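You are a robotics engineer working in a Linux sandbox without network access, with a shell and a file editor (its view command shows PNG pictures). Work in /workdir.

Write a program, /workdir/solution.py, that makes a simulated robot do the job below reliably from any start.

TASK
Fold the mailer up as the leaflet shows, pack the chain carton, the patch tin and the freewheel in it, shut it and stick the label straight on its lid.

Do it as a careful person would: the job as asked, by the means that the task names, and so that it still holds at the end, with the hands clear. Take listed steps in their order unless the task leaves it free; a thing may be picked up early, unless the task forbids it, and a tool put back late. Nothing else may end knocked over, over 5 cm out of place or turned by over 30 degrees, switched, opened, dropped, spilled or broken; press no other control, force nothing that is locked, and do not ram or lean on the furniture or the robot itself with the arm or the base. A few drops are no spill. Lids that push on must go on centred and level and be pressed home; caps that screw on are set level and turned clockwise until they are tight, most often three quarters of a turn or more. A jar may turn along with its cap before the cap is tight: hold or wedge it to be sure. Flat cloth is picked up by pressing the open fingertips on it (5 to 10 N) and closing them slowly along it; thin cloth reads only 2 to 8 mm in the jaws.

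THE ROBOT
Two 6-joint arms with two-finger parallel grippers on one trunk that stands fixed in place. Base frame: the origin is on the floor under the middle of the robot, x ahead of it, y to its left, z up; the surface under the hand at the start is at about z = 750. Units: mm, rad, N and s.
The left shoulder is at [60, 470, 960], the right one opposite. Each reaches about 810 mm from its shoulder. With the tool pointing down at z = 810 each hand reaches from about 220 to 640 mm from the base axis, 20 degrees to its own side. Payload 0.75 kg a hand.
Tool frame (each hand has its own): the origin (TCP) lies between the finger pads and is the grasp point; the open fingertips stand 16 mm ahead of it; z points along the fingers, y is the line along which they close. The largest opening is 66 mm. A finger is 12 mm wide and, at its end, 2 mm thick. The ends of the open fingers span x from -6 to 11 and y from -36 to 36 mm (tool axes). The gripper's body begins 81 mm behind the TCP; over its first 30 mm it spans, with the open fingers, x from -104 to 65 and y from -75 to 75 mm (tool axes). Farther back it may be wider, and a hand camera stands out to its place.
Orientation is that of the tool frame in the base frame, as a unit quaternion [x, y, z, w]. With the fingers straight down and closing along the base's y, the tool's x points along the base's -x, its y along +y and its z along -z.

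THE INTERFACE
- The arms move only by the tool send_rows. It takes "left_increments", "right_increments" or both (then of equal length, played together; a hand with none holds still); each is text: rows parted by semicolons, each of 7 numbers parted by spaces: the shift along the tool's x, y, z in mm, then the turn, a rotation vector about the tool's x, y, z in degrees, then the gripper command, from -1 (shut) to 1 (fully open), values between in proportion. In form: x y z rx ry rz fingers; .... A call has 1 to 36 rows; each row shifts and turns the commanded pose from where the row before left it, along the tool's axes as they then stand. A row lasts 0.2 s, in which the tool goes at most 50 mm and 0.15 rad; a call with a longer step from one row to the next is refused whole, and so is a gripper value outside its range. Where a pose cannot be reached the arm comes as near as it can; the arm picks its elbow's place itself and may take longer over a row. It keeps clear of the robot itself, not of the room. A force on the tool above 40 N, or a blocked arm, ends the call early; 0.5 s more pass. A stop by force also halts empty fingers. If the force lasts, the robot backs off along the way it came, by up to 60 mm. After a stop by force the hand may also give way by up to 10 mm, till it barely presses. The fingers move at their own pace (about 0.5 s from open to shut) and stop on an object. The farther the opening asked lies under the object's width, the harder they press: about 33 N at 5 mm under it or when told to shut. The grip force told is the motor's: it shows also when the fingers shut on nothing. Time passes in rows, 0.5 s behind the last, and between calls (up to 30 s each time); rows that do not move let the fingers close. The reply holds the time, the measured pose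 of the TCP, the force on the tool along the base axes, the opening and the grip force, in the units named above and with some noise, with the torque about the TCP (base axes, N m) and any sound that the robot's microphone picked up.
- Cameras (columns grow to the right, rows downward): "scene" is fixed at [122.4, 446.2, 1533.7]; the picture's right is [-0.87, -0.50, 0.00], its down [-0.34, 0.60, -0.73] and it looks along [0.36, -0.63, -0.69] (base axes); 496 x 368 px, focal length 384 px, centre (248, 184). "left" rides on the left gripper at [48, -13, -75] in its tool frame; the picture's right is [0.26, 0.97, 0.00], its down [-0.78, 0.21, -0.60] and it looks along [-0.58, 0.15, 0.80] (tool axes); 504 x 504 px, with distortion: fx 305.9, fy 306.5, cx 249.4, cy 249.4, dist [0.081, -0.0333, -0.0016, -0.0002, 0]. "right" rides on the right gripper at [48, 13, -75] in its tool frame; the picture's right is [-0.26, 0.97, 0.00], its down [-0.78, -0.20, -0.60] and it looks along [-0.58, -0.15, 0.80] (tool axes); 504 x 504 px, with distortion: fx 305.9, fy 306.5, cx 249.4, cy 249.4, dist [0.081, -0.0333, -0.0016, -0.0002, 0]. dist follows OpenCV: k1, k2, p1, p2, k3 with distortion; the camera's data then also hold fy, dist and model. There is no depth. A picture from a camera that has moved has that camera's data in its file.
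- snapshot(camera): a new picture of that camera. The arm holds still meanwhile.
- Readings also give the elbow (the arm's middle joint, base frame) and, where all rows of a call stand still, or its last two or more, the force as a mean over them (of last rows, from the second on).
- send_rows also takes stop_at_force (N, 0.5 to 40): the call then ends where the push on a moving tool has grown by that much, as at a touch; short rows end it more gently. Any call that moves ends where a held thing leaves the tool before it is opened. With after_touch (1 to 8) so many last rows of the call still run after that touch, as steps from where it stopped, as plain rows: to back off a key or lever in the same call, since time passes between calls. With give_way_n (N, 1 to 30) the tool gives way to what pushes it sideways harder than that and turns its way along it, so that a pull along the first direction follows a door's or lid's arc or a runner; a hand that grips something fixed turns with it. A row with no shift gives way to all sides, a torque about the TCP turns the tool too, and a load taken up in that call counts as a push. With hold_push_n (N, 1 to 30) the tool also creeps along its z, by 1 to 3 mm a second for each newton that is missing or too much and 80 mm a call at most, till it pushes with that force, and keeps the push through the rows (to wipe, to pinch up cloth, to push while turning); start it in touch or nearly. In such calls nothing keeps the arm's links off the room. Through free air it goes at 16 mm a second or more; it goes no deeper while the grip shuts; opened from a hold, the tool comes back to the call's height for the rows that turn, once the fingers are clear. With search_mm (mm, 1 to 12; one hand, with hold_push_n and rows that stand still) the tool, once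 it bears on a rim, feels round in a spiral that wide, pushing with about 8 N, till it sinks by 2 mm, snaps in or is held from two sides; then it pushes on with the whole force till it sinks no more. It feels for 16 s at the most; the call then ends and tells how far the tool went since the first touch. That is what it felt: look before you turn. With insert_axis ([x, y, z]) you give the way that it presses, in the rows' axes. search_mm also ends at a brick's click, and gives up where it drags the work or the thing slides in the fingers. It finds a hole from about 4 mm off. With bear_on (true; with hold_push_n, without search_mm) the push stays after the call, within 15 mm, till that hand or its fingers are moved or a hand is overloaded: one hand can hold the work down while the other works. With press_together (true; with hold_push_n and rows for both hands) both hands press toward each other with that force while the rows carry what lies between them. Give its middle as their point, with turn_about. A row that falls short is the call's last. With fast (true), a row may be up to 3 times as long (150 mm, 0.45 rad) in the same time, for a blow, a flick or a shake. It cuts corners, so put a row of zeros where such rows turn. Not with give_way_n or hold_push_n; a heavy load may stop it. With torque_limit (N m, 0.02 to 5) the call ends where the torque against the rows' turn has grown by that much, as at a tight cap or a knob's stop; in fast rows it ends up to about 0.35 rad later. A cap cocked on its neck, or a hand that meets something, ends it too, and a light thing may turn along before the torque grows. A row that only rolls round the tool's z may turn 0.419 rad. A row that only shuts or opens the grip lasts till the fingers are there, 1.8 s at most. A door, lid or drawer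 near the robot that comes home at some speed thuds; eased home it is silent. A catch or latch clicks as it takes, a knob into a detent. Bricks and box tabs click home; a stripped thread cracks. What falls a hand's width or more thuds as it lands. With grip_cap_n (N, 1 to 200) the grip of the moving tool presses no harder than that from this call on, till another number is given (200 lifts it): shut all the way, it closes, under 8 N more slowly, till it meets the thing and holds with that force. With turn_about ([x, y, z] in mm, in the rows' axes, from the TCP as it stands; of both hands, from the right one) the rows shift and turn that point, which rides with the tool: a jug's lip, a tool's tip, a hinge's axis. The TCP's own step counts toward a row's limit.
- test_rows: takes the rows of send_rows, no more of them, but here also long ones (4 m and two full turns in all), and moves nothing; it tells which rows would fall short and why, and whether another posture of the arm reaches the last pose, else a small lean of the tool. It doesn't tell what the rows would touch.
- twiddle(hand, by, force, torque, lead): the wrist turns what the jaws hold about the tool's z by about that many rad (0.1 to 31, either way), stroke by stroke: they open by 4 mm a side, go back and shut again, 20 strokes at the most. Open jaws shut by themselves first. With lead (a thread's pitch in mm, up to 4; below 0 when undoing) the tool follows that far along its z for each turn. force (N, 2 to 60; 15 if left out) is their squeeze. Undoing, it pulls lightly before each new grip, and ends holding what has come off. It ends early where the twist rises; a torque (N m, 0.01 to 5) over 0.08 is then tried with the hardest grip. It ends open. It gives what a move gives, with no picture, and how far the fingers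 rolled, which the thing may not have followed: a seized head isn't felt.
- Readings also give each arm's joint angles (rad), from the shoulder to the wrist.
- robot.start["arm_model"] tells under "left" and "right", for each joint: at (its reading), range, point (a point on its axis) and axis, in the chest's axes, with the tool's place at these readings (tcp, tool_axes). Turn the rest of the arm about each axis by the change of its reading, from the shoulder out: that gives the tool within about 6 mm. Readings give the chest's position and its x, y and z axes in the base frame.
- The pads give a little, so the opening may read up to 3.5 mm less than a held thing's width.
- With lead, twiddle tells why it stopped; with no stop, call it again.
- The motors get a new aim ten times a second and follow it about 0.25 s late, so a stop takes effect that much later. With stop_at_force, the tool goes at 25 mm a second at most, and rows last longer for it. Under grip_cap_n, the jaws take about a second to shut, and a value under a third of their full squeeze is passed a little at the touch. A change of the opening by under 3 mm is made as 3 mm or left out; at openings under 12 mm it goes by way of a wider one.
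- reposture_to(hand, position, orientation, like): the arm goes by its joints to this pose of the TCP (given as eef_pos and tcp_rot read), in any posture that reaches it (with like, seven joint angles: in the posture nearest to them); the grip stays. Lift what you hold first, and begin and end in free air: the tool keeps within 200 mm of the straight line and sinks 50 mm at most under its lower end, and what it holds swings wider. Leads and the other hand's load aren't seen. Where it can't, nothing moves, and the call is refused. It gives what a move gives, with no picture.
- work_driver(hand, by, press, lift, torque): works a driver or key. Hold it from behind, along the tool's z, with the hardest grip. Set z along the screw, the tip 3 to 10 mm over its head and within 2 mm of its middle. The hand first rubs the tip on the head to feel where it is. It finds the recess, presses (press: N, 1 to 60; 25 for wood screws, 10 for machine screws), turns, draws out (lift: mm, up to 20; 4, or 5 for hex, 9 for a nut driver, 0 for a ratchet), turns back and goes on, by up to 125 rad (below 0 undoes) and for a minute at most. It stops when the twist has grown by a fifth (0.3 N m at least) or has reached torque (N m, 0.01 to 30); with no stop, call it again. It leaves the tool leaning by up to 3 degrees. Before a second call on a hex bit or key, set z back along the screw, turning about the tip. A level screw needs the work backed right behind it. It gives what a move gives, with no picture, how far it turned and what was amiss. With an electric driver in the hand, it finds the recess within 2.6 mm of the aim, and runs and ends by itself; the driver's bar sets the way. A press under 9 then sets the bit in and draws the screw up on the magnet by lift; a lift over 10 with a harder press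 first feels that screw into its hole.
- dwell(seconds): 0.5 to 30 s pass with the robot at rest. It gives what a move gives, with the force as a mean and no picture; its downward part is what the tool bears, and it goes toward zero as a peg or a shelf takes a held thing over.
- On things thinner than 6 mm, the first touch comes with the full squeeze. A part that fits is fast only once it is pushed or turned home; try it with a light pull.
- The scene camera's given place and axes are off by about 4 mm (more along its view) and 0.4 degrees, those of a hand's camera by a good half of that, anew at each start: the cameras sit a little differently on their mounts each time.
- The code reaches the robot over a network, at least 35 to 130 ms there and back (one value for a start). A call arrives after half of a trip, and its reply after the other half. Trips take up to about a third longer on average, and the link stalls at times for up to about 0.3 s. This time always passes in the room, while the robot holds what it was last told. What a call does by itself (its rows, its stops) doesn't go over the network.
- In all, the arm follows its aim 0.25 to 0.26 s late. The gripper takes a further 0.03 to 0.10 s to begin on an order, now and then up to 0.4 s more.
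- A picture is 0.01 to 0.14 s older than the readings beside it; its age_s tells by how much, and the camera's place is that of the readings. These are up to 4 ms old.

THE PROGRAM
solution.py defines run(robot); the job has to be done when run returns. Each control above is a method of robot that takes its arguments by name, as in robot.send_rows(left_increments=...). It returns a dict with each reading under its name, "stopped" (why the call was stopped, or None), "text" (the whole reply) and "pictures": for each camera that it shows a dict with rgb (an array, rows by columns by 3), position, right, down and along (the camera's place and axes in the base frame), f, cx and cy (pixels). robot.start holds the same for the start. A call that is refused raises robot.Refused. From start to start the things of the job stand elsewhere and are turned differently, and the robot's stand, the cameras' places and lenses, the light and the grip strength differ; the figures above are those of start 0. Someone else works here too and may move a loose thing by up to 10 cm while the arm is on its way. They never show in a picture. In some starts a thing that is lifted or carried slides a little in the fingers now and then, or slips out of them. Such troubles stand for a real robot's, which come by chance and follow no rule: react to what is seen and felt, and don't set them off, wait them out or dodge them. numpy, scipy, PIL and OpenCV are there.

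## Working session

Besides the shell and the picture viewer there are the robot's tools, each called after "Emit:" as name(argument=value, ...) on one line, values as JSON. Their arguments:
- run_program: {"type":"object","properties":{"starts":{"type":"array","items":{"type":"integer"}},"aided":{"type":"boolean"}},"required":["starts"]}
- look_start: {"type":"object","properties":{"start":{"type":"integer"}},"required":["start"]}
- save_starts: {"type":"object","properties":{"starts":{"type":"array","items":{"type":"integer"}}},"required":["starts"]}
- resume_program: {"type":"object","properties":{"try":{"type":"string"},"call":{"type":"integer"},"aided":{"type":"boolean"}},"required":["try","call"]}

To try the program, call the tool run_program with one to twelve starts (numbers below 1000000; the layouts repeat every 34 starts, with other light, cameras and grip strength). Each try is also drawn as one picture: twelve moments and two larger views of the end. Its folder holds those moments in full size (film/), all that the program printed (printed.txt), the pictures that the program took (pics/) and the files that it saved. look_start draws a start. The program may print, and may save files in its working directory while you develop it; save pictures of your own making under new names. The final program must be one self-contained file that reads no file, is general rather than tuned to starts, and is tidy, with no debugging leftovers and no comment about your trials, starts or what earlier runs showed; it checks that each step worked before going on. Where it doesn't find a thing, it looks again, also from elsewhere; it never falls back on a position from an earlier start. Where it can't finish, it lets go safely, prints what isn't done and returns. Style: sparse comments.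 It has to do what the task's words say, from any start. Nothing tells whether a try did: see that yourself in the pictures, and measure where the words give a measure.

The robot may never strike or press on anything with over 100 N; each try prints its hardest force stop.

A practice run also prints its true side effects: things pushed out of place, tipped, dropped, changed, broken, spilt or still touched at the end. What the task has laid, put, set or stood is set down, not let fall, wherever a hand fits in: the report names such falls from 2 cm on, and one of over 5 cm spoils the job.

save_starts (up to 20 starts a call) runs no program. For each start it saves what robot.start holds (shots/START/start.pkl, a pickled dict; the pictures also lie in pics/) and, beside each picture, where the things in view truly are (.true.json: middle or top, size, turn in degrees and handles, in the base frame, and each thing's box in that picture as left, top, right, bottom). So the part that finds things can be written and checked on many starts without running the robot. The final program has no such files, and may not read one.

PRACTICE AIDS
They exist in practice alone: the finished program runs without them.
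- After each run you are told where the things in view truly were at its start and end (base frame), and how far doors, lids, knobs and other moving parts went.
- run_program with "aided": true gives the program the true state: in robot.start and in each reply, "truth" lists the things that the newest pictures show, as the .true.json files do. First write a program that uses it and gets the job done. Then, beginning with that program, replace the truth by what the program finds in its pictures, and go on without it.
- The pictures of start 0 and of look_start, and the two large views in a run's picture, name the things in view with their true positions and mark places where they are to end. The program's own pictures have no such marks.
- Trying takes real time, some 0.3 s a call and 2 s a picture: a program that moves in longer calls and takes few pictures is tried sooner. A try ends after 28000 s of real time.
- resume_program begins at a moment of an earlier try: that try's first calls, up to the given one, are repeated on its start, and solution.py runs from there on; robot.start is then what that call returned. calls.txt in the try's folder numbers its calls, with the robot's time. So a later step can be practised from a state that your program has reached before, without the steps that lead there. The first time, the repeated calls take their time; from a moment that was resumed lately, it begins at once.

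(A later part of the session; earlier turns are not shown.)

```bash
cd /workdir; wc -l src/*.py dev/*.py; cat src/a_core.py
```

```text
   202 src/a_core.py
   118 src/b_flat.py
   173 src/c_bot.py
    40 src/d_box.py
   248 src/f_fold.py
    29 src/g_lid.py
    13 dev/calls.py
   126 dev/dbg.py
    37 dev/dry.py
    15 dev/e1.py
    14 dev/e10.py
    30 dev/e11.py
    31 dev/e12.py
    38 dev/e13.py
    35 dev/e14.py
    36 dev/e15.py
    38 dev/e16.py
    33 dev/e17.py
    23 dev/e18.py
    23 dev/e19.py
    26 dev/e2.py
    25 dev/e20.py
    16 dev/e21.py
    23 dev/e22.py
    11 dev/e23.py
    14 dev/e24.py
    26 dev/e25.py
    15 dev/e26.py
    14 dev/e27.py
    11 dev/e28.py
    12 dev/e29.py
    33 dev/e3.py
     3 dev/e30.py
    17 dev/e31.py
     3 dev/e32.py
    11 dev/e33.py
     8 dev/e34.py
     5 dev/e35.py
     5 dev/e36.py
    11 dev/e37.py
    10 dev/e38.py
    12 dev/e4.py
    23 dev/e5.py
    21 dev/e6.py
    23 dev/e7.py
    16 dev/e8.py
    11 dev/e9.py
   112 dev/geo.py
    12 dev/hist.py
    33 dev/kin0.py
     5 dev/lib.py
    55 dev/lib0.py
     8 dev/logc.py
    11 dev/mk.py
    16 dev/mont.py
    24 dev/replay.py
     8 dev/show.py
     6 dev/txt.py
    42 dev/views.py
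    27 dev/vis0.py
    99 dev/vis1.py
  2165 total
import re

import cv2
import numpy as np
from scipy.ndimage import gaussian_filter1d
from scipy.optimize import least_squares
from scipy.spatial.transform import Rotation as Rot

TABLE = 750.0
HANDS = ('left', 'right')
SIDE = {'left': -1, 'right': 1}
JOINTS = [0, 1, 3, 4, 5, 6]
EX, EY, EZ = np.eye(3)


class Failed(Exception):
    pass


def vec(*v):
    return np.array(v, float)


def unit(v):
    v = np.asarray(v, float)
    return v / np.linalg.norm(v)


def sind(deg):
    return np.sin(np.radians(deg))


def cosd(deg):
    return np.cos(np.radians(deg))


def expm(w):
    a = np.sqrt(w @ w)
    if a < 1e-12:
        return np.eye(3)
    x, y, z = w / a
    K = np.array([[0, -z, y], [z, 0, -x], [-y, x, 0]])
    return np.eye(3) + np.sin(a) * K + (1 - np.cos(a)) * K @ K


def logm(R):
    return Rot.from_matrix(R).as_rotvec()


def rot(axis, deg):
    return expm(unit(axis) * np.radians(deg))


def frame(z, y):
    z = unit(z)
    y = unit(np.asarray(y, float) - z * np.dot(y, z))
    return np.column_stack([np.cross(y, z), y, z])


def cross(a, b):
    return a[..., [1, 2, 0]] * b[..., [2, 0, 1]] - a[..., [2, 0, 1]] * b[..., [1, 2, 0]]


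DOWN = frame(-EZ, EY)
TIP = vec(4.7, 0, 16)


class Arm:
    """Kinematics of one arm. Poses are those of the point between the fingertips."""
    STIFFNESS = vec(150, 320, 330, 50, 115, 30) * 1000

    def __init__(self, name, start):
        self.name = name
        m = start['arm_model'][name]
        self.at = np.array(m['at'])[JOINTS]
        self.limits = np.array(m['range'])[JOINTS]
        self.axes = np.array([unit(m['axis'][j]) for j in JOINTS])
        self.points = np.array(m['point'])[JOINTS] + vec(0, 0, round(start['chest position'][2]))
        self.tcp = np.array(m['tcp']) + vec(0, 0, round(start['chest position'][2]))
        self.tool = Rot.from_matrix(np.array(m['tool_axes']).T).as_matrix()
        self.offset = np.zeros(6)
        self.mount = np.zeros(6)
        self.read(start)
        self.opening = 66.0
        self.settle()

    def settle(self):
        """Take the measured pose as the commanded one."""
        self.cmd, self.push = self.raw, np.zeros(3)
        self.goal = self.q.copy()
        self.lag = np.zeros(6)

    def fk(self, q):
        R, t = np.eye(3), np.zeros(3)
        axes, points = np.empty((6, 3)), np.empty((6, 3))
        for j in range(6):
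            axes[j], points[j] = R @ self.axes[j], R @ self.points[j] + t
            Q = expm(axes[j] * (q[j] - self.at[j]))
            R, t = Q @ R, Q @ (t - points[j]) + points[j]
        p = R @ self.tcp + t
        return p, R @ self.tool, cross(axes, p - points).T, axes.T

    def true(self, q):
        p, R, Jp, Jr = self.fk(q + self.offset)
        return p + R @ TIP, R, Jp + cross(Jr.T, R @ TIP).T, Jr

    def ik(self, p, R, q):
        q = q.copy()
        for _ in range(40):
            p0, R0, Jp, Jr = self.true(q)
            e = np.r_[p - p0, 200 * logm(R @ R0.T)]
            if np.abs(e).max() < .02:
                break
            J = np.vstack([Jp, 200 * Jr])
            d = np.linalg.solve(J.T @ J + np.eye(6), J.T @ e)
            q += d * min(1, .3 / np.abs(d).max())
        return q, np.abs(e).max()

    def posture(self, p, R):
        """Joint angles for a pose, with the elbow up and the wrist unflipped; None if out of reach."""
        for roll in (0, 2, -2):
            q, miss = self.ik(p, R, vec(np.arctan2(*(p - self.points[0])[1::-1]), .4, 1.3, 0, 1.2, roll))
            if q[4] < 0:
                q[3:] = q[3] + np.pi, -q[4], q[5] + np.pi
            q[3:] = (q[3:] + np.pi) % (2 * np.pi) - np.pi
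            if miss < 1 and self.within(q):
                return q
        return None

    def within(self, q):
        return (q > self.limits[:, 0] + .03).all() and (q < self.limits[:, 1] - .03).all()

    def read(self, reply):
        n = self.name
        self.raw = np.array(reply[n + '_eef_pos']), Rot.from_quat(reply[n + '_tcp_rot']).as_matrix()
        q = np.array(reply[n + '_joint angles'])[JOINTS]
        p, _, Jp, _ = self.fk(q)
        self.q = q + Jp.T @ np.linalg.solve(Jp @ Jp.T + 3e3 * np.eye(3), self.raw[0] - p)
        self.width = reply[n + '_gripper_width']
        self.force = np.array(reply[n + '_force'])

    @property
    def pose(self):
        return self.true(self.q)[:2]

    @property
    def aim(self):
        return self.true(self.goal)[:2]

    def friction(self, q):
        """How far the joints rest off their command after turning up and after turning down."""
        p, R = self.fk(q)[:2]
        reach = np.linalg.norm((p - 200 * R[:, 2] - self.points[1])[:2]) - 450
        return vec(-2.5, -11 + .028 * reach, -8, -2, 0, -3) / 1000, vec(2.5, 27 + .075 * reach, 7.5, 2, 7, 3) / 1000

    def trim(self, gain):
        """Put a miss in free air down to the command, so that the next row makes up for it."""
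        p0, R0 = self.fk(self.goal)[:2]
        p1, R1 = self.fk(self.goal + gain * (self.q - self.goal))[:2]
        self.cmd = self.cmd[0] + p1 - p0, R1 @ R0.T @ self.cmd[1]

    def row(self, q, opening, push):
        """One row towards joint angles q, leading each joint by its friction and by what it takes to push."""
        lo, hi = self.friction(q)
        self.lag = np.clip(self.lag - (q - self.goal) * (hi - lo) / .004, lo, hi)
        self.goal, self.opening, self.push = q, opening, push
        p1, R1 = self.fk(q - self.lag + push @ self.true(q)[2] / self.STIFFNESS)[:2]
        p0, R0 = self.cmd
        shift, turn = R0.T @ (p1 - p0), logm(R0.T @ R1)
        shift *= min(1, 49.5 / max(np.linalg.norm(shift), 1e-9))
        turn *= min(1, .148 / max(np.linalg.norm(turn), 1e-9))
        row = np.round(np.r_[shift, np.degrees(turn), opening / 33 - 1], 3)
        self.cmd = p0 + R0 @ row[:3], R0 @ expm(np.radians(row[3:6]))
        return ' '.join('%.3f' % x for x in row)


def camera_pose(pic):
    R = np.column_stack([pic['right'], pic['down'], pic['along']])
    return np.array(pic['position'], float), Rot.from_matrix(R).as_matrix()


def project(pic, X, pose):
    c = (np.asarray(X, float) - pose[0]) @ pose[1]
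    z = np.maximum(c[..., 2], 1e-3)
    x, y = c[..., 0] / z, c[..., 1] / z
    if 'dist' in pic:
        k1, k2, p1, p2, k3 = pic['dist']
        r2 = np.minimum(x * x + y * y, 2.0)
        k = 1 + k1 * r2 + k2 * r2 ** 2 + k3 * r2 ** 3
        x, y = x * k + 2 * p1 * x * y + p2 * (r2 + 2 * x * x), y * k + p1 * (r2 + 2 * y * y) + 2 * p2 * x * y
    return np.clip(np.stack([pic['f'] * x + pic['cx'], pic.get('fy', pic['f']) * y + pic['cy']], -1), -9999, 9999)


def sample(img, px):
    px = px.astype(np.float32)
    shape = px.shape[:-1]
    px = px.reshape(shape[0], -1, 2)
    return cv2.remap(img, px[..., 0], px[..., 1], cv2.INTER_LINEAR).reshape(shape + img.shape[2:])


def nudge(pose, x):
    return pose[0] + x[:3], expm(x[3:6]) @ pose[1]
```

```bash
cd /workdir; cat src/b_flat.py src/c_bot.py src/d_box.py
```

```text
# The flat blank in its own frame: x to the right, y towards the lid, in mm.
CARD = 2.6
HALF_OUTLINE = [
    (0, 287.3), (58, 287.3), (63, 286), (70.5, 281.5), (76.5, 273), (77.5, 255), (77.5, 230.5), (82.5, 230), (82.5, 223),
    (136.3, 204.3), (136.3, 169.5), (126, 154), (115, 139), (104, 129), (93, 123.5), (82.5, 121.5), (82.5, 120),
    (90.3, 120), (90.3, 118), (118.5, 116), (142.5, 102), (142.5, 63), (139.5, 60), (139.5, 58), (156.3, 58), (156.3, 54),
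    (163, 53.5), (224.3, 50.5), (224.3, -50.5), (163, -53.5), (156.3, -54), (156.3, -58), (139.5, -58), (139.5, -60),
    (142.5, -63), (142.5, -102), (118.5, -116), (90.3, -118), (90.3, -119.3), (10.5, -119.3), (7.4, -111.9), (0, -108.8)]
OUTLINE = np.array(HALF_OUTLINE + [(-u, v) for u, v in HALF_OUTLINE[-2:0:-1]], float)
RIM, CUT, CREASE = 0, 1, 2


def flat_marks():
    lines = [(a, b, RIM) for a, b in zip(OUTLINE, np.roll(OUTLINE, -1, 0))]
    for s in (-1, 1):
        for t in (-1, 1):
            lines += [((87 * s, 19 * t), (87 * s, 40.5 * t), CUT), ((95 * s, 59 * t), (137 * s, 59 * t), CUT),
                      ((90 * s, 64 * t), (90 * s, 114 * t), CREASE)]
        lines.append(((81.8 * s, 128), (81.8 * s, 220), CREASE))
    lines += [((-75, v), (75, v), CREASE) for v in (-56.5, 56.5, 119.4, 229.1)]
    marks = []
    for a, b, kind in lines:
        a, d = np.array(a, float), np.subtract(b, a)
        length = np.linalg.norm(d)
        n, d = int(length / 7), d / length
        marks += [(*(a + d * (2 + (i + .5) / n * (length - 4))), -d[1], d[0], kind) for i in range(n)]
    marks = np.array(marks)
    return marks[:, :2], marks[:, 2:4], marks[:, 4].astype(int)


MARKS, MARK_NORMALS, MARK_KINDS = flat_marks()


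class Place:
    """A frame that lies on the table."""

    def __init__(self, x, y, yaw):
        self.xyt = vec(x, y, yaw)
        self.origin, self.R = vec(x, y, TABLE), expm(EZ * yaw)

    def __call__(self, p):
        return self.origin + np.asarray(p, float) @ self.R.T

    def flat(self, uv, z=CARD):
        return self.origin + uv @ self.R[:, :2].T + EZ * z

    def local(self, p):
        return (p - self.origin) @ self.R


def card_contrast(pic):
    """Log brightness in which card stands out from wood, and where either is in view."""
    rgb = pic['rgb'].astype(np.float32) + 8
    soft = cv2.GaussianBlur(rgb, (0, 0), 1.5)
    brown = ((np.log(soft[..., 0] / soft[..., 2]) > .24) & (soft[..., 0] > 60)).astype(np.uint8)
    brown = cv2.morphologyEx(brown, cv2.MORPH_CLOSE, np.ones((9, 9), np.uint8))
    brown = cv2.erode(brown, np.ones((5, 5), np.uint8), borderValue=0)
    return np.log(rgb[..., 2] * .7 + rgb[..., 1] * .3), brown.astype(np.float32)


def search_blank(pic, pose, guess, reach, turn, count=1):
    """The likeliest places of the flat blank round a guess, by its outline."""
    grey, usable = card_contrast(pic)
    res, k = 3.0, int(reach / 3)
    axis = np.arange(-110 - k, 111 + k) * res
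    px = project(pic, guess.flat(np.stack(np.meshgrid(axis, axis), -1)), pose)
    seen = cv2.erode((sample(usable, px) > .99).astype(np.uint8), np.ones((3, 3), np.uint8))
    gy, gx = np.gradient(sample(cv2.GaussianBlur(grey, (0, 0), 1.0), px))
    weight = seen / (np.hypot(gx, gy) + .05)
    gx, gy = (cv2.GaussianBlur(g * weight, (0, 0), 1.5) for g in (gx, gy))
    found = []
    for a in np.radians(np.arange(-turn, turn + .1, 2)):
        R = expm(EZ * a)[:2, :2]
        cells = np.round(MARKS[MARK_KINDS == RIM] @ R.T / res).astype(int) + 110
        score = np.zeros((2 * k + 1, 2 * k + 1), np.float32)
        for (i, j), n in zip(cells, MARK_NORMALS[MARK_KINDS == RIM] @ R.T):
            score -= gx[j:j + 2 * k + 1, i:i + 2 * k + 1] * n[0] + gy[j:j + 2 * k + 1, i:i + 2 * k + 1] * n[1]
        j, i = np.unravel_index(score.argmax(), score.shape)
        found.append((score[j, i], Place(*guess.flat(vec(i - k, j - k) * res)[:2], guess.xyt[2] + a)))
    return [place for _, place in sorted(found, key=lambda f: -f[0])[:count]]


def fit_camera(pic, pose, place, radii=(14, 10, 6, 4, 3, 2.5)):
    """The camera pose that puts the blank's lines on those in the picture, its weight, and the share that fits."""
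    grey, usable = card_contrast(pic)
    grey = cv2.GaussianBlur(grey, (0, 0), .7)
    along = MARK_NORMALS[:, ::-1] * [1, -1]
    origin, rows = pose[0], np.arange(len(MARKS))
    for radius in radii:
        s = np.linspace(-1, 1, 41) * (radius + 3)
        ds = s[1] - s[0]
        uv = (MARKS[:, None, None] + s[:, None, None] * MARK_NORMALS[:, None, None]
              + np.linspace(-2.5, 2.5, 5)[:, None] * along[:, None, None])
        px = project(pic, place.flat(uv), pose)
        profile, seen = sample(grey, px).mean(2), sample(usable, px).min(2) > .9
        step = -gaussian_filter1d(profile, .8 / ds, order=1, mode='nearest') / ds
        line = gaussian_filter1d(profile, 1.5 / ds, order=2, mode='nearest', truncate=6) / ds ** 2 * 2
        r = np.where((MARK_KINDS == RIM)[:, None], step, line) * (np.abs(s) <= radius) * seen
        k = np.clip(r.argmax(1), 1, len(s) - 2)
        a, b, c = r[rows, k - 1], r[rows, k], r[rows, k + 1]
        seen = seen[:, 14:27].all(1)
        good = (a > 0) & (c > 0) & (b > np.where(MARK_KINDS == CREASE, .008, .025)) & seen
        good &= (MARK_KINDS != CREASE) | (radius < 7)
        if good.sum() < 20:
            return pose, np.zeros((6, 6)), 0, 0.0
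        offset = s[k] + ds * .5 * (a - c) / np.minimum(a - 2 * b + c, -1e-9)
        X = place.flat(MARKS[good])
        hit = project(pic, place.flat((MARKS + offset[:, None] * MARK_NORMALS)[good]), pose)
        t = project(pic, place.flat((MARKS + along)[good]), pose) - project(pic, X, pose)
        normal = t[:, ::-1] * [1, -1] / np.maximum(np.linalg.norm(t, axis=1), 1e-9)[:, None]
        fit = least_squares(
            lambda x: np.r_[((project(pic, X, nudge(pose, x)) - hit) * normal).sum(1), (pose[0] + x[:3] - origin) / 60],
            np.zeros(6), x_scale=[1, 1, 1, .003, .003, .003], loss='cauchy', f_scale=radius / 5, max_nfev=15)
        pose = nudge(pose, fit.x)
    fitting = int((np.abs(fit.fun[:-3]) < .8).sum())
    return pose, fit.jac.T @ fit.jac, fitting, fitting / seen.sum()


class View:
    """A picture together with the readings at its time."""

    def __init__(self, pic, arm=None):
        self.pic, self.arm = pic, arm
        if arm:
            self.q, self.width = arm.q.copy(), arm.width
            p, R = camera_pose(pic)
            self.eye = arm.raw[1].T @ (p - arm.raw[0]) - TIP, arm.raw[1].T @ R

    @property
    def pose(self):
        if not self.arm:
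            return camera_pose(self.pic)
        p, R = self.arm.true(self.q)[:2]
        c, C = nudge(self.arm.eye, self.arm.mount)
        return p + R @ c, R @ C


class Bot:
    def __init__(self, robot):
        self.robot, self.reply = robot, robot.start
        self.arms = {h: Arm(h, robot.start) for h in HANDS}
        for h, arm in self.arms.items():
            arm.eye = View(robot.start['pictures'][h], arm).eye

    def update(self, reply):
        self.reply = reply
        for arm in self.arms.values():
            arm.read(reply)

    def look(self, camera):
        return View(self.robot.snapshot(camera=camera)['pictures'][camera], self.arms.get(camera))

    def move(self, speed=25, turn=6.5, rest=0, options=None, **ways):
        """Play ways of (point, orientation, opening, push) for one hand or both; speed is in mm a row."""
        count = max(len(w) for w in ways.values())
        plans = {h: self.plan((*self.arms[h].aim, self.arms[h].opening, self.arms[h].push), way, count) for h, way in ways.items()}
        steps = np.max([self.steps(plan, speed, turn) for plan in plans.values()], 0)
        paths = {h: self.follow(self.arms[h], self.arms[h].goal, plan, steps) for h, plan in plans.items()}
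        self.play({h: p + p[-1:] * rest for h, p in paths.items()}, options)

    def go(self, speed=40, turn=7.5, **ways):
        """A move that ends in free air."""
        self.move(speed, turn, 1, **ways)
        for h in ways:
            self.arms[h].trim(.7)

    def swing(self, **goals):
        """Go by the joints to the given angles."""
        paths = {}
        for h, stops in goals.items():
            arm = self.arms[h]
            q0, paths[h] = arm.goal, []
            for q1 in map(np.array, stops):
                paths[h] += [(q, arm.opening, 0 * EZ) for q in self.by_joints(arm, q0, q1)]
                q0 = q1
        count = max(len(p) for p in paths.values()) + 1
        self.play({h: p + p[-1:] * (count - len(p)) for h, p in paths.items()})

    def hop(self, height, **goals):
        """Go to poses (point, orientation, opening) by way of a height over the table."""
        paths = {}
        for h, (p, R, opening) in goals.items():
            arm = self.arms[h]
            p0, R0 = arm.aim
            up, over = (np.r_[x[:2], max(x[2], TABLE + height)] for x in (p0, p))
            q = arm.posture(over, R)
            if q is None:
                raise Failed('the %s hand cannot reach %s' % (h, np.round(over)))
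            path = self.line(arm, (arm.goal, arm.opening, arm.push), [(None, None, None, 0 * EZ), (up,)], 30)
            path += [(x, opening, 0 * EZ) for x in self.by_joints(arm, path[-1][0], q)]
            paths[h] = path + self.line(arm, path[-1], [(p,)], 25)
        count = max(len(p) for p in paths.values()) + 1
        self.play({h: p + p[-1:] * (count - len(p)) for h, p in paths.items()})
        for h in goals:
            self.arms[h].trim(.7)

    def line(self, arm, first, way, speed):
        plan = self.plan((*arm.true(first[0])[:2], *first[1:]), way, len(way))
        return self.follow(arm, first[0], plan, self.steps(plan, speed, 7.5))

    @staticmethod
    def plan(first, way, count):
        plan = [first]
        for i in range(count):
            given = (*way[i], None, None, None) if i < len(way) else (None,) * 4
            plan.append(tuple(old if new is None else new for old, new in zip(plan[-1], given)))
        return plan

    @staticmethod
    def steps(plan, speed, turn):
        return [max(1, int(np.ceil(max(np.linalg.norm(p1 - p0) / speed, np.degrees(np.linalg.norm(logm(R1 @ R0.T))) / turn,
                                       np.linalg.norm(f1 - f0) / 3) - .05)))
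                for (p0, R0, _, f0), (p1, R1, _, f1) in zip(plan, plan[1:])]

    @staticmethod
    def follow(arm, q, plan, steps):
        path = []
        for (p0, R0, w0, f0), (p1, R1, w1, f1), n in zip(plan, plan[1:], steps):
            turn = logm(R1 @ R0.T)
            for f in np.arange(1, n + 1) / n:
                q, miss = arm.ik(p0 + (p1 - p0) * f, expm(turn * f) @ R0, q)
                if miss > 1 or not arm.within(q):
                    raise Failed('the %s hand cannot reach %s %s' % (arm.name, np.round(p0 + (p1 - p0) * f), np.round(q, 2)))
                path.append((q, w0 + (w1 - w0) * f, f0 + (f1 - f0) * f))
        return path

    @staticmethod
    def by_joints(arm, q0, q1):
        poses = [arm.fk(q0 + (q1 - q0) * f)[:2] for f in np.linspace(0, 1, 7)]
        n = int(6 * max(max(np.linalg.norm(b[0] - a[0]) / 45, np.linalg.norm(logm(b[1] @ a[1].T)) / .14)
                        for a, b in zip(poses, poses[1:]))) + 1
        return [q0 + (q1 - q0) * (i + 1) / n for i in range(n)]

    def play(self, paths, options=None):
        done = 0
        while done < max(len(p) for p in paths.values()):
            rows = {h + '_increments': '; '.join(self.arms[h].row(*x) for x in p[done:done + 36]) for h, p in paths.items()}
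            self.update(self.robot.send_rows(**rows, **(options or {})))
            why = self.reply['stopped']
            if not why:
                done += 36
                continue
            for h in paths if 'left the tool' in why else HANDS:
                self.arms[h].settle()
            if 'left the tool' not in why:
                raise Failed(why)
            done += int(re.search(r'row (\d+)', why).group(1))

    def aim_camera(self, hand, target, along, distance, heading):
        """The hand's pose from which its camera looks along a direction at a target."""
        c, C = self.arms[hand].eye
        R = frame(along, heading) @ C.T
        return target - unit(along) * distance - R @ c, R


def calibrate(shots, place):
    """Fit the arms' reading errors and the blank's place to camera poses (view, pose, weight) in the blank's frame."""
    arms = list({view.arm for view, _, _ in shots})
    spread = np.r_[.025, .012, .012, .07, .04, .07, [2.0] * 3, [.004] * 3]
    floor = np.diag(vec(.4, .4, .4, .0012, .0012, .0012) ** 2)
    whiten = [np.linalg.cholesky(np.linalg.inv(np.linalg.inv(w) + floor)).T for _, _, w in shots]

    def residuals(x):
        at = Place(*(place.xyt + x[:3] * [1, 1, .005]))
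        for i, arm in enumerate(arms):
            arm.offset, arm.mount = (x[3 + 12 * i:15 + 12 * i] * spread).reshape(2, 6)
        out = [x[3:]]
        for arm in arms:
            q = next(view.q for view, _, _ in shots if view.arm is arm)
            out.append((arm.fk(q + arm.offset)[0] - arm.fk(q)[0]) / 6)
        for (view, (c, C), _), W in zip(shots, whiten):
            p, R = view.pose
            out.append(W @ np.r_[at.local(p) - c, logm(at.R.T @ R @ C.T)])
        return np.concatenate(out)

    fit = least_squares(residuals, np.zeros(3 + 12 * len(arms)), loss='soft_l1', f_scale=2.5)
    return Place(*(place.xyt + fit.x[:3] * [1, 1, .005])), residuals(fit.x)[15 * len(arms):].reshape(-1, 6)


def measure_blank(view, guess, reach, turn):
    """(view, camera pose in the blank's frame, weight) and the blank's rough place, or None if it isn't seen."""
    pose, home, best = view.pose, Place(0, 0, 0), None
    for place in search_blank(view.pic, pose, guess, reach, turn, 3):
        (c, C), weight, count, share = fit_camera(view.pic, (home(place.local(pose[0])), place.R.T @ pose[1]), home)
        if count > 70 and share > .55 and (not best or count > best[0]):
            best = count, (view, (home.local(c), C), weight), place
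            if share > .75:
                break
    return best and best[1:]


def mailer_panels():
    """name: (parent, point on the crease, direction away from the crease, outline in the flat blank)"""
    def both(half):
        return half + [(-u, v) for u, v in half[::-1]]

    panels = {
        'base': (None, (0, 0), (0, 1), both([(93.3, -56.5), (93.3, 56.5)])),
        'front': ('base', (0, -56.5), (0, -1), both([(4, -109.6), (9, -114), (10.5, -119.3), (90.3, -119.3), (90.3, -56.5)])),
        'back': ('base', (0, 56.5), (0, 1), both([(90.3, 56.5), (90.3, 119.4)])),
        'lid': ('back', (0, 119.4), (0, 1), both([(82.3, 119.4), (82.3, 229.1)])),
        'flap': ('lid', (0, 229.1), (0, 1), both([(77.5, 229.1), (77.5, 255), (76.5, 273), (70.5, 281.5), (60, 287.3)]))}
    ear = [(90, 60), (139.5, 60), (142.5, 63), (142.5, 102), (118.5, 116), (90, 118)]
    sides = {
        'front ear': ('front', 90, [(u, -v) for u, v in ear]),
        'back ear': ('back', 90, ear),
        'outer': ('base', 93.3, [(93.3, -58), (156.3, -58), (156.3, 58), (93.3, 58)]),
        'top': ('outer', 156.3, [(156.3, -54), (163.1, -53.5), (163.1, 53.5), (156.3, 54)]),
        'inner': ('top', 163.1, [(163.1, -53.5), (224.3, -50.5), (224.3, 50.5), (163.1, 53.5)]),
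        'wing': ('lid', 82, [(82, 121.5), (93, 123.5), (104, 129), (115, 139), (136.3, 169.5), (136.3, 204.3), (82, 223)])}
    for h, s in SIDE.items():
        for name, (parent, crease, outline) in sides.items():
            parent = h + ' ' + parent if parent in sides else parent
            panels[h + ' ' + name] = parent, (crease * s, 0), (s, 0), [(u * s, v) for u, v in outline]
    return {name: (parent, vec(*at, CARD / 2), vec(*away, 0), np.array(outline, float))
            for name, (parent, at, away, outline) in panels.items()}


PANELS = mailer_panels()


def panel_frames(place, folds):
    """For each panel (t, R), so that t + R @ p is where the point p of the flat blank lies. Folds are in degrees."""
    frames = {None: (place.origin, place.R)}
    for name, (parent, at, away, _) in PANELS.items():
        t, R = frames[parent]
        Q = R @ rot(np.cross(away, EZ), folds.get(name, 0))
        frames[name] = t + R @ at - Q @ at, Q
    return frames
```

```bash
cd /workdir; cat src/f_fold.py src/g_lid.py
```

```text
HAND = {-1: 'left', 1: 'right'}
FRONT, BACK = -1, 1
END = {FRONT: 'front', BACK: 'back'}


class Folder(Bot):
    """Strokes on the mailer. Side s is 1 for the right and -1 for the left; u counts outwards on that side."""

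    def __init__(self, robot):
        super().__init__(robot)
        self.box, self.folds = None, dict.fromkeys(PANELS, 0.0)

    def at(self, s, u, v, z):
        return self.box((s * u, v, z))

    def towards(self, s, u, v, z):
        return self.box.R @ vec(s * u, v, z)

    def tool(self, s, out, back, roll):
        """Fingers down and closing along u, rolled about the vertical, the wrist leaning outwards and backwards."""
        return self.box.R @ expm(np.radians(vec(-back, s * out, 0))) @ rot(EZ, s * roll) @ frame(-EZ, -EX)

    def finger(self, s, u, v, z, R, opening, which=1):
        """The hand's pose that puts the tip of its outer (1) or inner (-1) finger at a point."""
        across = R[:, 1] * np.sign(R[:, 1] @ self.towards(s, which, 0, 0))
        return self.at(s, u, v, z) - across * opening / 2, R, opening

    def do(self, s, way, speed=5, rest=0, cap=None):
        self.move(speed, rest=rest, options=cap and {'grip_cap_n': cap}, **{HAND[s]: way})

    def reach(self, s, pose, height):
        self.hop(height, **{HAND[s]: pose})

    def stand_by(self, s, height=150):
        self.reach(s, (self.at(s, 250, -40, height), self.tool(s, 10, 0, 0), 66), height)

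    def hold(self, s, u, v, height=25, lean=(41, 10, -139)):
        """Press the card to the table with the shut fingers."""
        p = self.at(s, u, v, 5)
        self.reach(s, (p + 12 * EZ, self.tool(s, *lean), 0), height)
        self.do(s, [(p,), (None, None, None, -17 * EZ)], 8)

    def pry(self, s, u, v, radius, lift, roll, lean):
        """Lift an edge off the table: the outer finger closes on it with a light, steady push and rises."""
        def pose(z, out=0):
            R = self.tool(s, 8.5 + lean * max(z, 0) / lift, 0, roll)
            return self.finger(s, u + out - radius + np.sqrt(radius ** 2 - z ** 2), v, z + level, R, 58)[:2]

        arm, inwards, level = self.arms[HAND[s]], self.towards(s, -1, 0, 0), 0
        self.do(s, [(*pose(8, 8), 58, 0 * EZ), pose(-1, 8), (None, None, None, -4 * EZ)], 6)
        level = max(arm.pose[0][2] - arm.aim[0][2] - 3, 0)
        self.do(s, [(*pose(-1), 0, 4 * inwards - 3 * EZ)], 3, rest=4, cap=4)
        self.note('closed')
        self.do(s, [(None, None, None, 4 * inwards)] + [pose(z) for z in (0, 1, 2, 3, 4, 5.5, 7, 9, *range(11, lift + 1, 3))], 5)
        self.note('pried')

    def stand_up(self, s, u, v, radius, lift, roll, grip):
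        """Stand a flat panel upright by its outer edge and pinch it."""
        def beside(z):
            return self.finger(s, u + 8, v, z, self.tool(s, 8.5, 0, roll), 58)

        self.reach(s, beside(12), 80)
        self.pry(s, u, v, radius, lift, roll, 0)
        for attempt in range(3):
            self.do(s, [(*beside(lift - 3), 0 * EZ)], 8)
            self.pry(s, u, v, radius, lift, roll, 9)
            self.do(s, [(*self.finger(s, u - .58 * radius, v, lift, self.tool(s, 16, 0, roll), 40)[:2], None, 0 * EZ), grip], 4, rest=4)
            self.note('stood')
            if self.arms[HAND[s]].width < 25:
                self.do(s, [(None, None, 9), (None,), (None, None, 0)], rest=4, cap=200)
                if self.arms[HAND[s]].width > 1.2:
                    return
            self.do(s, [(self.at(s, u - 25, v, 75), None, 58), beside(70)], 15)
        raise Failed('the card does not come up')

    def stand_ear(self, s, end, lean):
        self.stand_up(s, 142.5, end * 84, 52, 23, 165, self.on_ear(s, end, 0, 90, self.tool(s, 0, lean, 180)))

    def fold_back_ear(self, s):
        self.hold(-s, 0, 82, 100, (30, 13, -115))
        self.stand_ear(s, BACK, 0)
        self.hold(-s, 47, 20, 25, (32, -1, -119))
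        tips = (93, 32, 2), (80, 30, 5), (66, 22, 8), (57, 14, 8), (54, 8, 8)
        way = [self.finger(s, u, 84, z, self.tool(s, out, 0, 180), 36) for u, z, out in tips]
        self.do(s, way + [(None, None, None, -6 * EZ)], 7)
        self.wait(6)
        self.note('pressed')
        self.do(s, [(*way[3], 0 * EZ), way[2], way[1], self.finger(s, 110, 84, 45, self.tool(s, 0, 0, 180), 66)], 15)
        self.folds[HAND[s] + ' back ear'] = 102

    def on_ear(self, s, end, wall, ear, R, r=26, l=41):
        """The hand's place for a pinch r from the wall's crease and l from the ear's."""
        n = l * sind(ear)
        p = self.at(s, 90 + l * cosd(ear), end * (56.5 + r * cosd(wall) - n * sind(wall)), 1.3 + r * sind(wall) + n * cosd(wall))
        return p + 5 * R[:, 2], R

    def raise_front(self, s):
        """Swing the front wall up by its pinched ear; past halfway a downward push on the ear holds it."""
        way = []
        for wall in range(10, 91, 10):
            R = self.tool(s, 0, np.interp(wall, (0, 45, 60, 90), (-20, 25, 25, 0)), 180)
            up, inwards = np.interp(wall, (10, 25, 40, 60, 90), (2, 1, -2, -8, -10)), np.interp(wall, (10, 40, 60, 90), (1, 4, 3, 0))
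            way.append((*self.on_ear(s, FRONT, wall, 90, R), 0, self.towards(s, 0, inwards, up)))
        self.do(s, way, 5)
        self.folds['front'] = 80
        self.note('raise')

    def about_back(self, pose, angle):
        crease, Q = self.at(1, 0, 56.5, 1.3), rot(self.box.R[:, 0], angle)
        return crease + Q @ (pose[0] - crease), Q @ pose[1]

    def raise_back(self, s):
        """Turn the back wall up by an ear. The wrist has room for some 45 degrees at a time, so it takes a new grip."""
        wall, name = 0, HAND[s] + ' back ear'
        for ear, r in ((76, 39), (76, 37), (88, 33)):
            R = rot(self.towards(s, 0, s, 0), 90 - ear) @ self.tool(s, 0, 15 + wall, 180)
            p, R = grip = self.about_back((self.on_ear(s, BACK, 0, ear, R, r, 39)[0], R), wall)
            inwards = self.towards(s, -1, 0, 0) * 39 * sind(self.folds[name] - ear) / 2
            if not wall:
                self.reach(s, (p + inwards - 25 * R[:, 2], R, 44), 80)
            self.do(s, [(p + inwards, R, 44, 0 * EZ), (p, None, 0)], 8, rest=4)
            self.note('pinched')
            self.do(s, [(*self.about_back(grip, a), 0, -3 * EZ) for a in np.linspace(0, 47, 7)[1:]], 5, rest=1)
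            self.note('turned')
            if ear < 80:
                self.wait(8)
                self.do(s, [(*self.about_back(grip, 35), 0, 0 * EZ), (None, None, 44)], 8, rest=2)
                wall = self.folds['back'] = (wall + 34) / 2
                self.folds[name] = 84
                self.note('free')
        self.do(s, [(self.about_back(grip, 91 - wall)[0], None, None, -16 * EZ)], 4, rest=2)
        self.note('stop')
        firm = (*self.arms[HAND[s]].aim, None, -18 * EZ)
        self.do(s, [(*self.about_back(self.arms[HAND[s]].pose, -5), None, -8 * EZ)], rest=2)
        self.folds['back'] = 86
        self.note('eased')
        return firm

    def unfold_front_ear(self, s):
        way = [(*self.on_ear(s, FRONT, 90, ear, self.tool(s, 0, 0, ear + 90)), 0, -9 * max(sind(ear), 0) * EZ)
               for ear in range(75, -46, -15)]
        self.do(s, way, 8)
        self.wait(2)
        self.do(s, [(None, None, 50)], rest=2)
        self.folds.update({'front': 48, HAND[s] + ' front ear': -5})

    def overfold_front(self, s, top, seconds):
        def tip(wall):
            if wall < 90:
                return self.at(s, -9, -56.5 - 63 * cosd(wall) - np.interp(wall, (55, 90), (16, 3)), 63 * sind(wall) - 26)
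            return self.at(s, -9, -56.5 - 43 * cosd(wall) - 3 * sind(wall), 1.3 + 43 * sind(wall) - 3 * cosd(wall))

        start = self.folds['front']
        self.reach(s, (tip(start) + self.towards(s, 0, -14, 0), self.tool(s, 31, 12, -89), 0), 100)
        self.do(s, [(tip(a), None, None, self.towards(s, 0, sind(a), cosd(a)) * a / 30) for a in np.linspace(start, top, 9)], 6)
        self.wait(seconds)
        self.note('over')
        self.do(s, [(tip(a), None, None, 0 * EZ) for a in np.linspace(top, 70, 6)[1:]], 10)
        self.folds['front'] = 88

    def fold_front_ear(self, s, top=163, seconds=10):
        name, wall = HAND[s] + ' front ear', self.folds['front']
        start = self.folds[name]
        poses = [self.on_ear(s, FRONT, w, ear, self.tool(s, 0, 0, ear - 90), 38, 38)
                 for w, ear in zip(np.r_[wall, [89] * 11], np.linspace(start, top, 12))]
        self.reach(s, (*poses[0], 36), 90)
        self.do(s, [(None, None, 0)], rest=3)
        self.do(s, poses[1:], 8)
        self.wait(seconds)
        self.note('ear over')
        self.do(s, poses[-2:6:-1] + [(None, None, 36)], 12, rest=1)
        self.folds[name] = 92

    def lift_side(self, s, roll):
        """Raise a side by its edge. The arc is a little tight, so that the crease below the wall's top gives first."""
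        arm = self.arms[HAND[s]]
        self.reach(s, self.finger(s, 232, 0, 12, self.tool(s, 8.5, 0, roll), 58), 80)
        self.pry(s, 224.3, 0, 100, 23, roll, 0)
        opening = arm.width
        p, R = arm.aim
        u0 = s * self.box.local(p)[0] + opening / 2 - 220.6
        arc = (15, 127.5, 11, 0), (22, 125, 14, 0), (31, 123, 17, 0), (45, 120, 18, 0), (60, 114, 18, -6), (75, 105, 12, -12), (97, 100, 4, -12)
        way = [self.finger(s, 93.3 + r * cosd(a) + u0 * cosd(a), 0, 1.3 + r * sind(a), self.tool(s, out, back, roll), opening)
               for a, r, out, back in arc]
        self.do(s, [(None, None, opening, 0 * EZ)], rest=2, cap=200)
        for pose in way:
            self.do(s, [pose], 5)
            self.note('side')
        self.wait(4)
        self.do(s, [way[-2], (self.at(s, 150, 0, 140), None, 66)], 12)
        self.folds.update({HAND[s] + ' outer': 46, HAND[s] + ' top': 15, HAND[s] + ' inner': 5})

    def inner_finger(self, s, tips):
        return [self.finger(s, u, -2, z, self.tool(s, out, -12, 180), w, -1) for u, z, out, w in tips]

    def upright_side(self, s):
        way = self.inner_finger(s, [(u, z, 10, 56) for u, z in ((218, 50), (194, 70), (168, 93), (141, 106), (116, 104), (104, 90))])
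        self.reach(s, way[0], 150)
        self.do(s, way[1:], 7)
        self.note('upright')

    def curl_side(self, s, angles):
        """Bend the wall's top over, pushing close to its crease, or the weaker crease beyond would give instead."""
        way = [(*self.inner_finger(s, [(93.3 - 17 * sind(a), 64.3 + 17 * cosd(a), 12, 56)])[0], self.towards(s, -cosd(a), 0, -sind(a)) * 7)
               for a in angles]
        self.do(s, way, 3)
        self.note('curl')

    def roll_side(self, s):
        way = self.inner_finger(s, [(71, 52, 10, 56), (63, 40, 6, 54), (62, 28, 3, 50), (66, 18, 0, 40)])
        self.do(s, [(*way[0], -4 * EZ), (*way[1], 0 * EZ)], 4)
        self.wait(6)
        self.note('curl')
        self.do(s, way[2:], 6)
        self.do(s, [(self.at(s, u, -4, z), None, w) for u, z, w in ((84, 17, 30), (85, 18, 22), (87, 19, 14))], 1.2, rest=2)
        self.note('squeezed')

    def click_tabs(self, s):
        """Pinch the rolled wall at its foot and slide down to start the tabs, then press them home from above."""
        clicks, R = 0, self.tool(s, 0, -12, 180)
        for attempt in range(3):
            for z in (14, 10):
                self.do(s, [(None, None, 24, 0 * EZ), (None,), (self.at(s, 88, -4, z), R), (None, None, 0)], rest=5)
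                self.note('low')
            self.do(s, [(None, None, None, -36 * EZ)], rest=3)
            self.note('push')
            clicks += self.reply['text'].count('click')
            self.do(s, [(None, None, None, 0 * EZ), (None, None, 24), (None,), (self.at(s, 89, -4, 80),), (None, None, 0), (None,), (None,)], 12)
            self.do(s, [(self.at(s, 88, -4, 68),), (None, None, None, -32 * EZ)], 4, rest=2)
            self.note('push')
            clicks += self.reply['text'].count('click')
            self.do(s, [(None, None, None, 0 * EZ), (self.at(s, 89, -4, 80),), (None, None, 24), (None,)], 12)
            if clicks > 1:
                self.folds.update({HAND[s] + ' outer': 90, HAND[s] + ' top': 86, HAND[s] + ' inner': 94, HAND[s] + ' back ear': 90})
                return
        raise Failed('the tabs do not click')

    def hold_side(self, s):
        self.reach(s, (self.at(s, 90, -4, 80), self.tool(s, 0, -12, 180), 30), 80)
        self.do(s, [(self.at(s, 90, -4, 25),), (None, None, 0), (None,), (None,), (None,), (None, None, None, -18 * EZ)], 12)

    def wait(self, seconds):
        self.update(self.robot.dwell(seconds=seconds))

    def note(self, tag):
        pass


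class Closer(Folder):
    def grip_on(self, s, panel, grip, folds):
        """The pose of a pinch (u, v, slant, flip) given on the flat blank. It points at -v, slanting inwards."""
        u, v, slant, flip = grip
        t, R = panel_frames(self.box, {**self.folds, **folds})[panel]
        return t + R @ vec(s * u, v, CARD / 2), R @ frame(vec(-s * sind(slant), -cosd(slant), 0), s * flip * EZ)

    def pinch(self, s, panel, grip, back=35, opening=40):
        p, R = self.grip_on(s, panel, grip, {})
        self.reach(s, (p - back * R[:, 2], R, opening), 150)
        self.do(s, [(p,), (None, None, 0)], 10, rest=4)
        self.note('pinch')

    def guide(self, s, panel, grip, *stops, speed=8):
        """Move a pinched panel through sets of fold angles."""
        way = []
        for folds in stops:
            count = int(max(abs(a - self.folds[name]) for name, a in folds.items()) / 8) + 1
            way += [self.grip_on(s, panel, grip, {name: self.folds[name] + (a - self.folds[name]) * (i + 1) / count for name, a in folds.items()})
                    for i in range(count)]
            self.folds.update(folds)
        self.do(s, way, speed, rest=1)
        self.note('guide')

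    def let_go(self, s, back=40, opening=30):
        p, R = self.arms[HAND[s]].aim
        self.do(s, [(None, None, opening, 0 * EZ), (None,), (p - back * R[:, 2],)], 15)
```

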